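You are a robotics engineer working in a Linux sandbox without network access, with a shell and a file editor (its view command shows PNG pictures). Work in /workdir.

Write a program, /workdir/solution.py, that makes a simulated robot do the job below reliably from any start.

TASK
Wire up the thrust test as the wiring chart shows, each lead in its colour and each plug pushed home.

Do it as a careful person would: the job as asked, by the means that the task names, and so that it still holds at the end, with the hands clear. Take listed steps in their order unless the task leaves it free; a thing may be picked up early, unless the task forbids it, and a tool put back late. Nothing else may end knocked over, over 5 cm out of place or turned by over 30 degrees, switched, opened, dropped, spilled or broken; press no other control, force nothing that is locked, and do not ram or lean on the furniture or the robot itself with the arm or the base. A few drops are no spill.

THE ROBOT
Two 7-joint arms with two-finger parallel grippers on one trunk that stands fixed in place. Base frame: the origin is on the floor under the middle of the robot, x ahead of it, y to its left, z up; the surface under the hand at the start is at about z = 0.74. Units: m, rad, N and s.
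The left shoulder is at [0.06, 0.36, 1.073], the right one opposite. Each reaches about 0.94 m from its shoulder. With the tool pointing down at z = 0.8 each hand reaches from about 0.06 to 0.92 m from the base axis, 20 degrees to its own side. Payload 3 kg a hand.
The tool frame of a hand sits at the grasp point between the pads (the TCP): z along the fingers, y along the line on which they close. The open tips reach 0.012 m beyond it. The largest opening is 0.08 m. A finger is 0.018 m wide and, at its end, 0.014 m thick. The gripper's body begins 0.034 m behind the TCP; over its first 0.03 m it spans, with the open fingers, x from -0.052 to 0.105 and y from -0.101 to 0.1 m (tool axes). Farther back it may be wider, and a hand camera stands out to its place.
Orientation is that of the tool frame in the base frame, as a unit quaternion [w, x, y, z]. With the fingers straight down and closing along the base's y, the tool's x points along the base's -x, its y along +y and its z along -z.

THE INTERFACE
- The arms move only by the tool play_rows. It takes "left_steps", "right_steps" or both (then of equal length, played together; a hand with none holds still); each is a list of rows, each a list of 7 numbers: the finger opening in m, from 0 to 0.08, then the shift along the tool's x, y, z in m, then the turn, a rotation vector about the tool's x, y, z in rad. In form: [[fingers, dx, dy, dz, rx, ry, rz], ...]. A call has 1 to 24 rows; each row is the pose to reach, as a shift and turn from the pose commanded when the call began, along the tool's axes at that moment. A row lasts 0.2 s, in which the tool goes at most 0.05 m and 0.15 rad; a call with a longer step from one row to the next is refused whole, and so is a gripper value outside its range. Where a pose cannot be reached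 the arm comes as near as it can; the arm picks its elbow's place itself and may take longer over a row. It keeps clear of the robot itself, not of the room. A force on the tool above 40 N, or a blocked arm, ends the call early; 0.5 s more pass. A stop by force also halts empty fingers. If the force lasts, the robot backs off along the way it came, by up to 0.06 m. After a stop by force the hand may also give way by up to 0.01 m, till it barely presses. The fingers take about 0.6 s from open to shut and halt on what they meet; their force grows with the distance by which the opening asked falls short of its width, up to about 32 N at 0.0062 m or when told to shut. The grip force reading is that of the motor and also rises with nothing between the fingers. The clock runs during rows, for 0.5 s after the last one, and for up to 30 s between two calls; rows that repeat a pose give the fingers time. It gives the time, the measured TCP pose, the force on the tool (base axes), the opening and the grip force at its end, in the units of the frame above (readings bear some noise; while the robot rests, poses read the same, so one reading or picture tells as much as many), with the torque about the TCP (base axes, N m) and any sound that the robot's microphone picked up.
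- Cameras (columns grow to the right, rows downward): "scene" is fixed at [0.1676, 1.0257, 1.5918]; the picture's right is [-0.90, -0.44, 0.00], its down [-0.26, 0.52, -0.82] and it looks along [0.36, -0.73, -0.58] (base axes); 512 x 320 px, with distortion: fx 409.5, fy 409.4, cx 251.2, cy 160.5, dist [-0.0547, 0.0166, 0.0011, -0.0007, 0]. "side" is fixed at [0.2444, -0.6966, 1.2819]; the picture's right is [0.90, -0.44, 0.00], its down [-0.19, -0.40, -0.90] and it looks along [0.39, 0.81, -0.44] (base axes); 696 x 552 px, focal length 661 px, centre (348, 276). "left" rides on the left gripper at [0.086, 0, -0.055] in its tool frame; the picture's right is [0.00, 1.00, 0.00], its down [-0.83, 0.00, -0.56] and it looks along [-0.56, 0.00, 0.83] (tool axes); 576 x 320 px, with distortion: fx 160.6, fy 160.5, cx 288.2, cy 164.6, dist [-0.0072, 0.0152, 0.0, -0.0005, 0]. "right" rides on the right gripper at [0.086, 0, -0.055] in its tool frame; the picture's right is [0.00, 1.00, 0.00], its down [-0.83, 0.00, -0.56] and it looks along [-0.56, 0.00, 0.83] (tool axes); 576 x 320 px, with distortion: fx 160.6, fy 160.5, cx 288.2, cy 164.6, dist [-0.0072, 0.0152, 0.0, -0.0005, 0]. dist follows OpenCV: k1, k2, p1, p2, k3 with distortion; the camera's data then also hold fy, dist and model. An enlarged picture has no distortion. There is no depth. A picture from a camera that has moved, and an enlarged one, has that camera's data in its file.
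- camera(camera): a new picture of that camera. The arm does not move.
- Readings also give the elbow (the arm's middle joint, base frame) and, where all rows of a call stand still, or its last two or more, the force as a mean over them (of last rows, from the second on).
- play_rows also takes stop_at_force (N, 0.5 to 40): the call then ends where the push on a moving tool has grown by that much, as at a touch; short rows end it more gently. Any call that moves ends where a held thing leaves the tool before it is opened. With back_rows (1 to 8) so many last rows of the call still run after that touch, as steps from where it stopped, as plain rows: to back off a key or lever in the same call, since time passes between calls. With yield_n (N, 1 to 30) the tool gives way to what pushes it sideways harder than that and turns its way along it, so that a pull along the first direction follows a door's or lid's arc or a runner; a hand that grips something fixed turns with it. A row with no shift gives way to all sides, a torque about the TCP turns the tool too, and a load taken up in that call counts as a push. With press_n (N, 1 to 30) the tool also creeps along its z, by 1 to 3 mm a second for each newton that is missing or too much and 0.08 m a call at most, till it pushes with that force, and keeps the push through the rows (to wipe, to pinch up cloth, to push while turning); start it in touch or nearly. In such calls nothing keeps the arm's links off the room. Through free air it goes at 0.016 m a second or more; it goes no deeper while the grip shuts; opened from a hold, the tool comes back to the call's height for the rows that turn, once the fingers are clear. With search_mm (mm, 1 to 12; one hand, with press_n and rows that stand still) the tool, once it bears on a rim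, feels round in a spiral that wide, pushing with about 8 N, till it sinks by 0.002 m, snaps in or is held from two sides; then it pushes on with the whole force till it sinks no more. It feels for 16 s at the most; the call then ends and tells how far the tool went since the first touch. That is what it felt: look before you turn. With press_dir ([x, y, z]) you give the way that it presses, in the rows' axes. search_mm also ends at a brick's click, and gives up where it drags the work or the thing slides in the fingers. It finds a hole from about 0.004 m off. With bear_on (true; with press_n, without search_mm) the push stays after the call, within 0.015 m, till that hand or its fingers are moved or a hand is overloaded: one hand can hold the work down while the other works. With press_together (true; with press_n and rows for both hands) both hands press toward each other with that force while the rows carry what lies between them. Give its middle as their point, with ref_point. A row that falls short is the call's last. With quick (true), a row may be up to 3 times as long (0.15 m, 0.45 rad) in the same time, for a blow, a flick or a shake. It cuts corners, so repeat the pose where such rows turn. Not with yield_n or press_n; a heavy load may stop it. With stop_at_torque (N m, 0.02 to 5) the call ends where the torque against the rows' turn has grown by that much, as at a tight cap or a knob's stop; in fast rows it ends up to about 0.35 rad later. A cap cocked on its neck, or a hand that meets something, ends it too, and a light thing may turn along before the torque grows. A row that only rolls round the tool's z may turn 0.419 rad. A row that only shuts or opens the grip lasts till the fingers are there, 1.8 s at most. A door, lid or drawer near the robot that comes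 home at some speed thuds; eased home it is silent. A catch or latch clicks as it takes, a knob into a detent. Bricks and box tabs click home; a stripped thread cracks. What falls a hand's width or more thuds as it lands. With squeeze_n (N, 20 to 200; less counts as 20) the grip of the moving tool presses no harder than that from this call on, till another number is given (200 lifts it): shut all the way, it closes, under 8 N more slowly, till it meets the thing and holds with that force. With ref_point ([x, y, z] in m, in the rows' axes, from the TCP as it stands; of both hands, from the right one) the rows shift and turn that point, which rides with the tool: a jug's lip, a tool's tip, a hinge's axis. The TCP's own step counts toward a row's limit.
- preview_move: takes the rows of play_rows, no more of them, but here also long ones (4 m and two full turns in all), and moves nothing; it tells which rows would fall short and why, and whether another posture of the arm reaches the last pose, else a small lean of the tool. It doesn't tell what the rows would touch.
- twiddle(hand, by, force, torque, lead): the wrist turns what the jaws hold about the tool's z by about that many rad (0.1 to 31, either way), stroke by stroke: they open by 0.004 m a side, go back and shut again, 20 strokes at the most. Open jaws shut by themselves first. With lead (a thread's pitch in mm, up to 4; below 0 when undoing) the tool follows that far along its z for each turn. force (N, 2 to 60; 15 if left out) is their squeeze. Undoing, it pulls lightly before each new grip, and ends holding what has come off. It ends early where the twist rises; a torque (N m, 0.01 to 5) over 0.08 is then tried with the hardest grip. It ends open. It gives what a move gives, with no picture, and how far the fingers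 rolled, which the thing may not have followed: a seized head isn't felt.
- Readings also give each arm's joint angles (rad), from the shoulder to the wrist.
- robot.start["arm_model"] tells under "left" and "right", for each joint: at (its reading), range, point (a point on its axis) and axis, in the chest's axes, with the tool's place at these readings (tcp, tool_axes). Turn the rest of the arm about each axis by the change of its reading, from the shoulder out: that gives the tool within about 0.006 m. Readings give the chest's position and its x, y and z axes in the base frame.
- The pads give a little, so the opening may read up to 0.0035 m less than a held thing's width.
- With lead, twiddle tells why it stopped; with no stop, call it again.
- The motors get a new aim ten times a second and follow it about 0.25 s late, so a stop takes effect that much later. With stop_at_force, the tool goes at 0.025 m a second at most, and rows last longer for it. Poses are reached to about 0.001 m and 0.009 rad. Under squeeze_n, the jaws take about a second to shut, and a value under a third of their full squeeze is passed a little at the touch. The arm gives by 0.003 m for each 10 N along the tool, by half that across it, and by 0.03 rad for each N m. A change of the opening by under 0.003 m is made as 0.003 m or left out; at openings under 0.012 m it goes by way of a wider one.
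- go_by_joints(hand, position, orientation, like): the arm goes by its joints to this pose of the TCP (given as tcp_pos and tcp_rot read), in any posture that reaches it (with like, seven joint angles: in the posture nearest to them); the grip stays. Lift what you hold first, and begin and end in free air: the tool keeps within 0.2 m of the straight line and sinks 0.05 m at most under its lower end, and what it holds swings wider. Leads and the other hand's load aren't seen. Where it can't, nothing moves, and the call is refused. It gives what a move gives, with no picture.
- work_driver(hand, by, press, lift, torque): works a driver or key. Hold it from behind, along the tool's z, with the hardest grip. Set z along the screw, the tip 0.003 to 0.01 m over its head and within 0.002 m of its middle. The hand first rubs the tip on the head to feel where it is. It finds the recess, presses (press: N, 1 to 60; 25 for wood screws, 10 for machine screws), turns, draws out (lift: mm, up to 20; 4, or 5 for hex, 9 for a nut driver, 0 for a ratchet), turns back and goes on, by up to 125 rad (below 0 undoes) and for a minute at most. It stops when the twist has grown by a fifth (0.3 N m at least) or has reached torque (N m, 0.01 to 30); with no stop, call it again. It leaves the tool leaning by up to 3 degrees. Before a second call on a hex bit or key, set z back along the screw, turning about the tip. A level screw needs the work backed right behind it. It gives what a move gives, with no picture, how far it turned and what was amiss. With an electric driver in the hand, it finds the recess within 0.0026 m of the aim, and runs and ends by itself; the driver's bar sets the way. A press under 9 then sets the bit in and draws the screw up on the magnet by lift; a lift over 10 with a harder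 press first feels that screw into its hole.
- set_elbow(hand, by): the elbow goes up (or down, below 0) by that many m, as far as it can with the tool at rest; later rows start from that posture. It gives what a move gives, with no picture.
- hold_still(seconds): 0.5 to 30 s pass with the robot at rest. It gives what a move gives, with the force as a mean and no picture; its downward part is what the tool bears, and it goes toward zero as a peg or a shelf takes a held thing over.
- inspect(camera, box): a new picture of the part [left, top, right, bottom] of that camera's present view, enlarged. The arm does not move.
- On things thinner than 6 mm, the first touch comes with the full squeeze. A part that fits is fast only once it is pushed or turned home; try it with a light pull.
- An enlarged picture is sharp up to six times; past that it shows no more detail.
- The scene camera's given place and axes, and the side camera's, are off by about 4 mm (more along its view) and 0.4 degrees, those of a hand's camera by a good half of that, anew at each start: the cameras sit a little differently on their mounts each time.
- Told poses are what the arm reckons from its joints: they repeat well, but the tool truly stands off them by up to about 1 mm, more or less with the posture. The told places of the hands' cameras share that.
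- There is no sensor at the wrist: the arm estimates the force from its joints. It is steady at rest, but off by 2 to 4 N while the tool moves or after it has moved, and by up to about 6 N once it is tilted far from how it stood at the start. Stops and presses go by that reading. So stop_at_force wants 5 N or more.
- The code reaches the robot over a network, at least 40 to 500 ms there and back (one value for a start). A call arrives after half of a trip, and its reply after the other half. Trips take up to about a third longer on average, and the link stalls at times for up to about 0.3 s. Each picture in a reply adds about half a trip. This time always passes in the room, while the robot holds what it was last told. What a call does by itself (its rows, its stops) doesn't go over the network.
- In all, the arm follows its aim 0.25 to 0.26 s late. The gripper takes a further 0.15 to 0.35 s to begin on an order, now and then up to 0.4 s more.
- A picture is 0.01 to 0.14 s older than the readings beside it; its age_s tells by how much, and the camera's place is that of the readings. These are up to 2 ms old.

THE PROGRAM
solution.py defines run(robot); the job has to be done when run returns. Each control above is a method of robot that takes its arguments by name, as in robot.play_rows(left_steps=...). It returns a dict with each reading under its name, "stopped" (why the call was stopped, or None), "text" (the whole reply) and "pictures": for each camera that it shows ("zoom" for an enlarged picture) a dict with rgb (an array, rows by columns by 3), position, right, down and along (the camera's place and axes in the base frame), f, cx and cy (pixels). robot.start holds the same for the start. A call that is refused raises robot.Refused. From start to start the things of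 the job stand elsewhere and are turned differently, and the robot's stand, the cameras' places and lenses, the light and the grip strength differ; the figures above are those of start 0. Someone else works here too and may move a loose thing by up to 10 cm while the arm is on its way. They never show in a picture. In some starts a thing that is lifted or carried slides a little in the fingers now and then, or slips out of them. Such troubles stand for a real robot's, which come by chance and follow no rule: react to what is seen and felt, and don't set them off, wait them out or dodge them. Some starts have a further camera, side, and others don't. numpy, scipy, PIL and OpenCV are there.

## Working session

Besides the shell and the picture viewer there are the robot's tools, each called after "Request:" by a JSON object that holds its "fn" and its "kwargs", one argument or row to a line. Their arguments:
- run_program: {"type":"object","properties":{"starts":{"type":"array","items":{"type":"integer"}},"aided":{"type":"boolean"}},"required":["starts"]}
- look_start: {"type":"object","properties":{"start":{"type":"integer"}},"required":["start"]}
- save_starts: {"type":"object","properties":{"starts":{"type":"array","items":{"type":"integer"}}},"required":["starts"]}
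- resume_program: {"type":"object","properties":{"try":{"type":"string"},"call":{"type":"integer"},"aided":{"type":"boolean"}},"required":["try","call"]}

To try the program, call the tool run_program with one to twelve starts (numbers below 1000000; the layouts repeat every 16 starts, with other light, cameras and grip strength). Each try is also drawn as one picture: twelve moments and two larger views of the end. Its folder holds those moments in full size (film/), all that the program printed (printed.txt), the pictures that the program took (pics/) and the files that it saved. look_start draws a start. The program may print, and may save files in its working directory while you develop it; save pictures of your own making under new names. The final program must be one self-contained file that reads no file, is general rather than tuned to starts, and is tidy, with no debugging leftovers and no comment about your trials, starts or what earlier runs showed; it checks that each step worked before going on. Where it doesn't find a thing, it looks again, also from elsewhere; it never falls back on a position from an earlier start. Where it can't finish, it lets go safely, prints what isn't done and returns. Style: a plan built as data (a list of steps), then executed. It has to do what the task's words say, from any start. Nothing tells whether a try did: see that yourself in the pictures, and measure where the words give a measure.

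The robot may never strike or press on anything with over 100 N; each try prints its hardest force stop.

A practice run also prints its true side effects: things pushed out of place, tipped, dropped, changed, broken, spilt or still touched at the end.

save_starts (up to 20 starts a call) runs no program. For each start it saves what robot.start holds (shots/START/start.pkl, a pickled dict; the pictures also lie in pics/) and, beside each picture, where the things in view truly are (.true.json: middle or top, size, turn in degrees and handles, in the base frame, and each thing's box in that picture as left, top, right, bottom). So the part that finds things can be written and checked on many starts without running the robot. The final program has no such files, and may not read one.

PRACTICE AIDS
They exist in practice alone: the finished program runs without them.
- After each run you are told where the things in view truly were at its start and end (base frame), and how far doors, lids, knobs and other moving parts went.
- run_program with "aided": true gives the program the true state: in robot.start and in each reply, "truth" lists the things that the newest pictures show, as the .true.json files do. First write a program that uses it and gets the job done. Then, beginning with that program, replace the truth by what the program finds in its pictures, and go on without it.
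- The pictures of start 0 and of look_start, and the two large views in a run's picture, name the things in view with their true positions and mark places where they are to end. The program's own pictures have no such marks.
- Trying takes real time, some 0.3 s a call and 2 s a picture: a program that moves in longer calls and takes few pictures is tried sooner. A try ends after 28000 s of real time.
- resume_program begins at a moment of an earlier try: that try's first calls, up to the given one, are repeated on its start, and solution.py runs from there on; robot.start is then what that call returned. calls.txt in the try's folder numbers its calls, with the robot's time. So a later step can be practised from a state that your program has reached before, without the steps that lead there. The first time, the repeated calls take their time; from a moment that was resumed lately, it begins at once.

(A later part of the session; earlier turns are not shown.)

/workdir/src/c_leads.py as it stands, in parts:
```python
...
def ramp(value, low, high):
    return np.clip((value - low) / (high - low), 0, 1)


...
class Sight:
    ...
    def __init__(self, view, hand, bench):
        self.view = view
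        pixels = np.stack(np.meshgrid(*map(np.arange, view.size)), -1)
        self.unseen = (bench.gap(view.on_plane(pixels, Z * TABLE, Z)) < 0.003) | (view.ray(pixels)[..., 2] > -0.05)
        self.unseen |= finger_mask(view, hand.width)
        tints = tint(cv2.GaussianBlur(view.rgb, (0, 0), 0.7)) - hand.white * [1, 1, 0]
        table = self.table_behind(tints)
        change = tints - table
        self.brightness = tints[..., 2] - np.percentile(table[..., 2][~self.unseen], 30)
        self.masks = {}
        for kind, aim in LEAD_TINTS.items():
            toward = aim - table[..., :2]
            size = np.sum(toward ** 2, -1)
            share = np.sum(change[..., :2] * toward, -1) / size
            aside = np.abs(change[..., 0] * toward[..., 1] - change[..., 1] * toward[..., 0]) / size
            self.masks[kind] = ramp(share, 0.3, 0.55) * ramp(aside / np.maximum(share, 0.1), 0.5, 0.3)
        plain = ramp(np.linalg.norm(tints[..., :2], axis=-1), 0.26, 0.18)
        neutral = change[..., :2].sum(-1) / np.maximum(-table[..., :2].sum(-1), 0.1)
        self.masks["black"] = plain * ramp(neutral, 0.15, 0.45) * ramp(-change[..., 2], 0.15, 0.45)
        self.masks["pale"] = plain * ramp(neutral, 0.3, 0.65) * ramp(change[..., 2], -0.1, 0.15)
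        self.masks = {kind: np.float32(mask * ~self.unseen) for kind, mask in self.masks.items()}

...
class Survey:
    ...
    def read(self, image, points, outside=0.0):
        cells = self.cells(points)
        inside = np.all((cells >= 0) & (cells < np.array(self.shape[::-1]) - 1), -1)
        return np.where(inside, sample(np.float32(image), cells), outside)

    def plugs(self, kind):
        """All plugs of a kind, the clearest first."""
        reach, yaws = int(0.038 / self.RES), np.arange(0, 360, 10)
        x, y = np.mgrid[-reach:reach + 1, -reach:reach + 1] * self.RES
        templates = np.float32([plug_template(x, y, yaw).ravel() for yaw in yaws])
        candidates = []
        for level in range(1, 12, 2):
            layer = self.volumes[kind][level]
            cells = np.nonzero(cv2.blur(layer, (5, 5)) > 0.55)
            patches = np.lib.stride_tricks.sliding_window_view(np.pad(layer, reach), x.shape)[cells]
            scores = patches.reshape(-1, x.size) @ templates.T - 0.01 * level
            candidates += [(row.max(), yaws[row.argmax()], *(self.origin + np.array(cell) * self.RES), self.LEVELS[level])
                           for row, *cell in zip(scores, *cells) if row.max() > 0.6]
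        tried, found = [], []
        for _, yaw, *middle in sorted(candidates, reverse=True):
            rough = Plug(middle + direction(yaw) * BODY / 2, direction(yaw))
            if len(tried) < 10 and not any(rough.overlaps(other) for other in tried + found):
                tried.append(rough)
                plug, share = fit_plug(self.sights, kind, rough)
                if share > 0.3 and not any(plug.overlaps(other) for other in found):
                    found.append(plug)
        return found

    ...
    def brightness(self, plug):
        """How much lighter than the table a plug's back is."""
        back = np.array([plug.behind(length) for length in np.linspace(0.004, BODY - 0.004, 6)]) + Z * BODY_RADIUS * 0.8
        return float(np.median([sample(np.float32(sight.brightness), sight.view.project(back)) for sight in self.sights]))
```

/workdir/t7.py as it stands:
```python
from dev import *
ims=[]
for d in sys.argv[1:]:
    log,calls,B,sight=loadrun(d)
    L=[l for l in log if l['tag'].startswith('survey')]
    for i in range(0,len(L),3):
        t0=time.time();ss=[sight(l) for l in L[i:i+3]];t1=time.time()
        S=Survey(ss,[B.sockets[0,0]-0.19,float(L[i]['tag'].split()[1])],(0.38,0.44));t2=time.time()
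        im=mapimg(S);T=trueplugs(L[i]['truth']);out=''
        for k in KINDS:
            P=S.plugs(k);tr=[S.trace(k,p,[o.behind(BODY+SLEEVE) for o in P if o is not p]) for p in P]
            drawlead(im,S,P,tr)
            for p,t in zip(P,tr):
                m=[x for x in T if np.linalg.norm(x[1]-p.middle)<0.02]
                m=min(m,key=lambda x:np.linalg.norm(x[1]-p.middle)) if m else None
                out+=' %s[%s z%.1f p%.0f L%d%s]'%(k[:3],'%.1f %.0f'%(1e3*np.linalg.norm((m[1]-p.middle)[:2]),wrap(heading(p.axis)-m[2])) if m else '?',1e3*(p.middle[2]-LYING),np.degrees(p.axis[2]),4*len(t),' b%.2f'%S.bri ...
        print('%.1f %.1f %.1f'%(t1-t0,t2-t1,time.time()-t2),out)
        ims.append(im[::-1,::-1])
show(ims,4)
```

View /workdir/v/a.png

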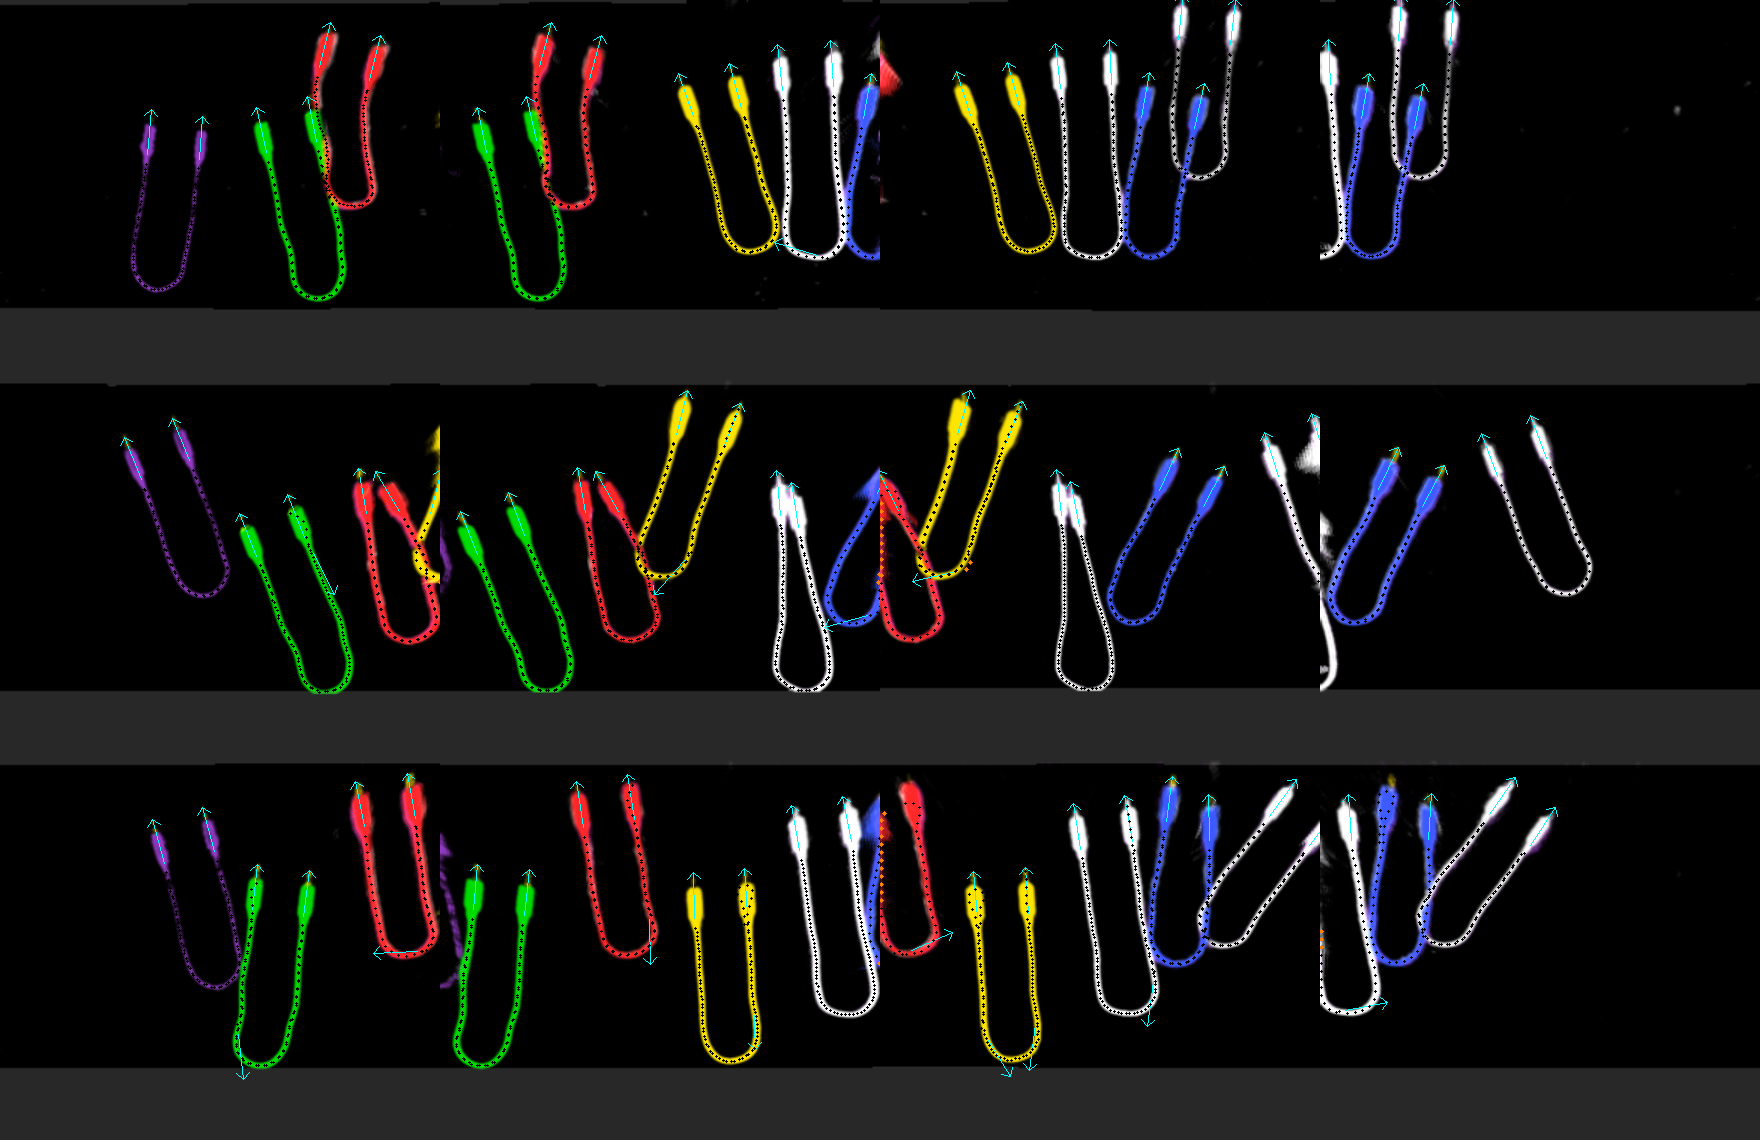

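```bash
cd /workdir; python3 - <<'E'
s=open('src/c_leads.py').read()
s=s.replace("ramp(share, 0.3, 0.55) *","ramp(share, 0.35, 0.8) *")
s=s.replace('''        self.masks["black"] = plain * ramp(neutral, 0.15, 0.45) * ramp(-change[..., 2], 0.15, 0.45)
        self.masks["pale"] = plain * ramp(neutral, 0.3, 0.65) * ramp(change[..., 2], -0.1, 0.15)''','''        self.masks["black"] = plain * ramp(np.minimum(neutral, 1) - change[..., 2], 0.5, 1.0) * ramp(-change[..., 2], 0.05, 0.25)
        self.masks["pale"] = plain * ramp(neutral, 0.35, 0.75) * ramp(change[..., 2], -0.05, 0.15)''')
s=s.replace("for _, yaw, *middle in sorted","for score, yaw, *middle in sorted").replace("                    found.append(plug)","                    found.append(plug); plug.dbg=(score,share)")
open('src/c_leads.py','w').write(s)
s=open('t7.py').read()
s=s.replace("' b%.2f'%S.brightness(p) if k=='pale' else ''","' s%.2f %.2f'%p.dbg")
open('t7.py','w').write(s)
E
python3 t7.py runs/009_* | sed 's/ L[0-9]*//g'
```

```text
0.4 0.9 2.0  red[2.2 -0 z0.7 p0 s1.35 0.39] red[2.1 -1 z0.1 p-1 s1.34 0.39] gre[2.8 -1 z-0.8 p-3 s1.43 0.86] gre[2.7 -1 z0.1 p-1 s1.36 0.63] bla[2.3 0 z-2.3 p-1 s1.45 0.87] bla[2.2 0 z-2.0 p-4 s1.44 0.86]
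0.4 0.8 3.6  red[1.6 0 z-1.9 p0 s1.45 0.42] red[1.9 -1 z-1.6 p2 s1.40 0.43] yel[2.8 -2 z-0.7 p-4 s1.36 0.85] yel[2.5 -1 z0.3 p-4 s1.34 0.84] gre[2.7 1 z-2.2 p-2 s1.34 0.84] gre[2.0 1 z-3.0 p-3 s1.27 0.49] blu[? z1.7 p-4 s1.33 0.40] pal[2.3 -1 z1.8 p-2 s1.50 0.64] pal[1.6 -0 z2.4 p-3 s1.47 0.73] pal[? z-0.6 p12 s0.63 0.35]
0.3 0.7 2.2  yel[0.4 -1 z-3.1 p1 s1.30 0.83] yel[0.5 0 z-3.1 p0 s1.29 0.86] blu[? z-1.9 p-3 s1.37 0.50] blu[? z-0.9 p-1 s1.32 0.39] pal[0.6 -0 z0.4 p-4 s1.52 0.88] pal[0.9 0 z-0.3 p-5 s1.49 0.82] pal[? z0.3 p-2 s1.34 0.34] pal[? z0.3 p-6 s1.27 0.51]
0.4 0.8 1.7  blu[? z1.2 p-8 s1.35 0.33] pal[0.7 1 z0.3 p-1 s1.46 0.69] pal[? z0.0 p0 s1.43 0.39] pal[? z-0.5 p5 s1.27 0.38]
0.4 1.0 2.8  red[1.1 -2 z0.8 p-2 s1.51 0.31] red[0.9 -1 z0.3 p-5 s1.49 0.45] gre[1.7 -1 z-0.2 p-1 s1.55 0.77] gre[1.2 -0 z-0.4 p1 s1.55 0.73] gre[? z-6.0 p-2 s0.71 0.32] bla[0.5 0 z-1.1 p2 s1.50 0.89] bla[1.2 0 z-1.2 p-0 s1.48 0.88]
0.4 0.9 3.4  red[0.6 -0 z0.6 p-0 s1.53 0.32] red[0.8 -1 z-0.0 p1 s1.53 0.42] yel[0.6 -0 z1.4 p5 s1.51 0.74] yel[1.1 -1 z2.5 p8 s1.47 0.55] gre[0.9 -1 z-0.7 p1 s1.52 0.80] gre[0.0 -0 z-0.1 p-1 s1.52 0.83] blu[? z1.4 p2 s1.01 0.43] pal[0.9 -3 z0.1 p-2 s1.33 0.51] pal[1.3 -1 z0.2 p1 s1.30 0.40]
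0.4 0.9 3.3  yel[0.7 0 z0.2 p-0 s1.51 0.73] yel[1.9 -2 z1.6 p5 s1.48 0.57] yel[? z8.5 p15 s0.62 0.31] blu[? z0.0 p-1 s1.48 0.40] blu[? z0.2 p-2 s1.44 0.38] pal[? z-0.5 p-4 s1.48 0.48] pal[1.4 -2 z0.4 p-2 s1.33 0.52] pal[1.4 -0 z-0.1 p-1 s1.30 0.56] pal[? z0.1 p-3 s1.10 0.47]
0.4 0.8 1.4  blu[? z-0.3 p-1 s1.47 0.37] blu[? z-0.1 p-0 s1.46 0.38] pal[? z0.8 p2 s1.43 0.57] pal[? z-0.3 p3 s1.36 0.48]
0.4 0.9 2.6  red[1.1 -1 z1.4 p1 s1.46 0.36] red[0.9 -1 z1.1 p-1 s1.42 0.32] gre[2.0 -0 z-0.3 p-2 s1.51 0.82] gre[1.9 0 z-0.6 p-0 s1.50 0.86] gre[? z-3.9 p2 s0.63 0.33] bla[1.8 -0 z-1.7 p-2 s1.40 0.88] bla[2.0 -1 z-1.5 p1 s1.39 0.83]
0.4 0.8 4.2  red[0.4 0 z0.8 p1 s1.51 0.41] yel[1.0 -1 z0.3 p-4 s1.51 0.62] yel[1.0 -1 z-0.1 p-2 s1.48 0.68] gre[1.6 1 z-2.1 p-1 s1.47 0.86] gre[1.9 2 z-1.4 p-3 s1.47 0.88] blu[? z-0.1 p3 s0.98 0.47] pal[1.5 1 z1.8 p2 s1.52 0.62] pal[1.3 1 z1.7 p2 s1.47 0.53]
0.4 0.9 3.4  yel[1.5 1 z-1.8 p0 s1.48 0.57] yel[1.0 -0 z-1.9 p-0 s1.47 0.63] blu[? z0.3 p4 s1.48 0.34] blu[? z-0.5 p0 s1.47 0.43] pal[1.0 -0 z0.8 p-0 s1.53 0.58] pal[0.4 0 z1.8 p1 s1.52 0.53] pal[? z0.9 p-5 s1.46 0.63] pal[? z-0.3 p4 s1.09 0.44] pal[? z-5.8 p1 s0.61 0.31]
0.4 0.8 2.3  blu[? z-0.9 p3 s1.50 0.34] pal[1.0 -4 z1.5 p5 s1.52 0.57] pal[? z1.0 p-6 s1.34 0.49] pal[? z0.9 p-10 s1.29 0.51] pal[? z-0.1 p21 s0.71 0.35]
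```

```bash
cd /workdir; python3 - <<'E'
s=open('src/c_leads.py').read()
a=s.index("        plain = ramp(np.linalg.norm(tints");b=s.index("        self.masks = {kind: np.float32")
s=s[:a]+'''        fringe = cv2.dilate(ramp(sum(self.masks.values()), 0.1, 0.4), np.ones((5, 5)))
        plain = ramp(np.linalg.norm(tints[..., :2], axis=-1), 0.26, 0.18) * (1 - fringe)
        neutral = change[..., :2].sum(-1) / np.maximum(-table[..., :2].sum(-1), 0.1)
        light = cv2.dilate(ramp(neutral, 0.4, 0.7) * ramp(change[..., 2], 0.1, 0.25) * ~self.unseen, np.ones((5, 5)))
        self.masks["pale"] = plain * ramp(neutral, 0.35, 0.75) * light
        self.masks["black"] = (plain * ramp(np.minimum(neutral, 1) - change[..., 2], 0.5, 1.0)
                               * ramp(-change[..., 2], 0.05, 0.25) * (1 - light))
'''+s[b:]
s=s.replace("if row.max() > 0.6]","if row.max() > 0.82]")
open('src/c_leads.py','w').write(s)
E
python3 t7.py runs/009_* | sed 's/ s[0-9.]* / /g;s/ z.\{3,4\} p[-0-9]*//g'
```

```text
0.4 0.8 1.3  red[2.1 -1 L280 0.85] red[2.0 -1 L280 0.88] gre[2.8 -1 L320 0.86] gre[2.7 -1 L316 0.63] bla[2.3 0 L276 0.87] bla[2.2 0 L276 0.86]
0.4 0.8 2.4  red[1.6 0 L280 0.88] red[2.0 0 L280 0.88] yel[2.8 -2 L300 0.85] yel[2.5 -1 L300 0.84] gre[2.7 1 L320 0.84] gre[1.9 1 L320 0.50] blu[? L152 0.88] pal[2.1 -1 L356 0.76] pal[1.3 -0 L356 0.75]
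0.3 0.9 1.8  yel[0.4 -1 L300 0.83] yel[0.5 0 L304 0.86] blu[? L280 0.91] blu[? L280 0.88] pal[0.5 -0 L360 0.79] pal[0.9 0 L360 0.85] pal[? L236 0.66] pal[? L236 0.65]
0.4 0.8 1.1  blu[? L280 0.87] blu[? L280 0.88] pal[? L236 0.64] pal[0.5 -0 L176 0.79] pal[? L284 0.62]
0.4 0.9 1.4  red[1.0 -2 L280 0.81] red[1.6 -1 L280 0.82] gre[1.7 -1 L316 0.77] gre[1.2 -0 L316 0.73] bla[0.5 0 L276 0.90] bla[1.2 0 L276 0.88]
0.4 0.7 2.3  red[0.6 -1 L280 0.85] red[0.6 -1 L280 0.87] yel[0.6 -0 L300 0.74] yel[1.1 -1 L300 0.55] gre[0.9 -1 L320 0.81] gre[0.0 -0 L320 0.83] blu[? L212 0.84] pal[1.4 0 L356 0.53] pal[1.2 -4 L356 0.54]
0.4 0.8 2.0  red[0.5 -0 L352 0.86] yel[0.7 0 L296 0.73] yel[1.9 -2 L296 0.57] blu[? L280 0.89] blu[? L280 0.90] pal[? L112 0.77] pal[1.3 -2 L356 0.66] pal[1.1 0 L356 0.69] pal[? L4 0.73]
0.4 0.7 0.9  blu[? L280 0.85] blu[? L280 0.85] pal[? L280 0.86] pal[? L280 0.72]
0.3 0.8 1.5  red[1.2 -0 L280 0.79] red[2.5 1 L280 0.72] gre[2.0 -0 L320 0.82] gre[1.9 0 L320 0.86] bla[1.9 -0 L276 0.88] bla[2.1 -1 L276 0.82]
0.4 0.8 2.9  red[0.6 -1 L280 0.84] red[0.2 -1 L280 0.83] yel[1.0 -1 L300 0.61] yel[1.0 -1 L300 0.68] gre[1.6 1 L320 0.86] gre[1.9 2 L320 0.88] blu[? L140 0.76] pal[1.7 2 L356 0.55] pal[2.0 2 L356 0.51]
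0.4 0.8 2.4  red[1.5 -3 L208 0.81] yel[1.5 1 L300 0.60] yel[1.0 -0 L300 0.63] blu[? L280 0.86] blu[? L280 0.78] pal[1.0 0 L356 0.52] pal[0.3 0 L360 0.50] pal[? L284 0.62] pal[? L284 0.59]
0.4 0.8 1.5  blu[? L280 0.89] blu[? L280 0.83] pal[1.4 -4 L284 0.49] pal[? L284 0.54] pal[? L284 0.53]
```

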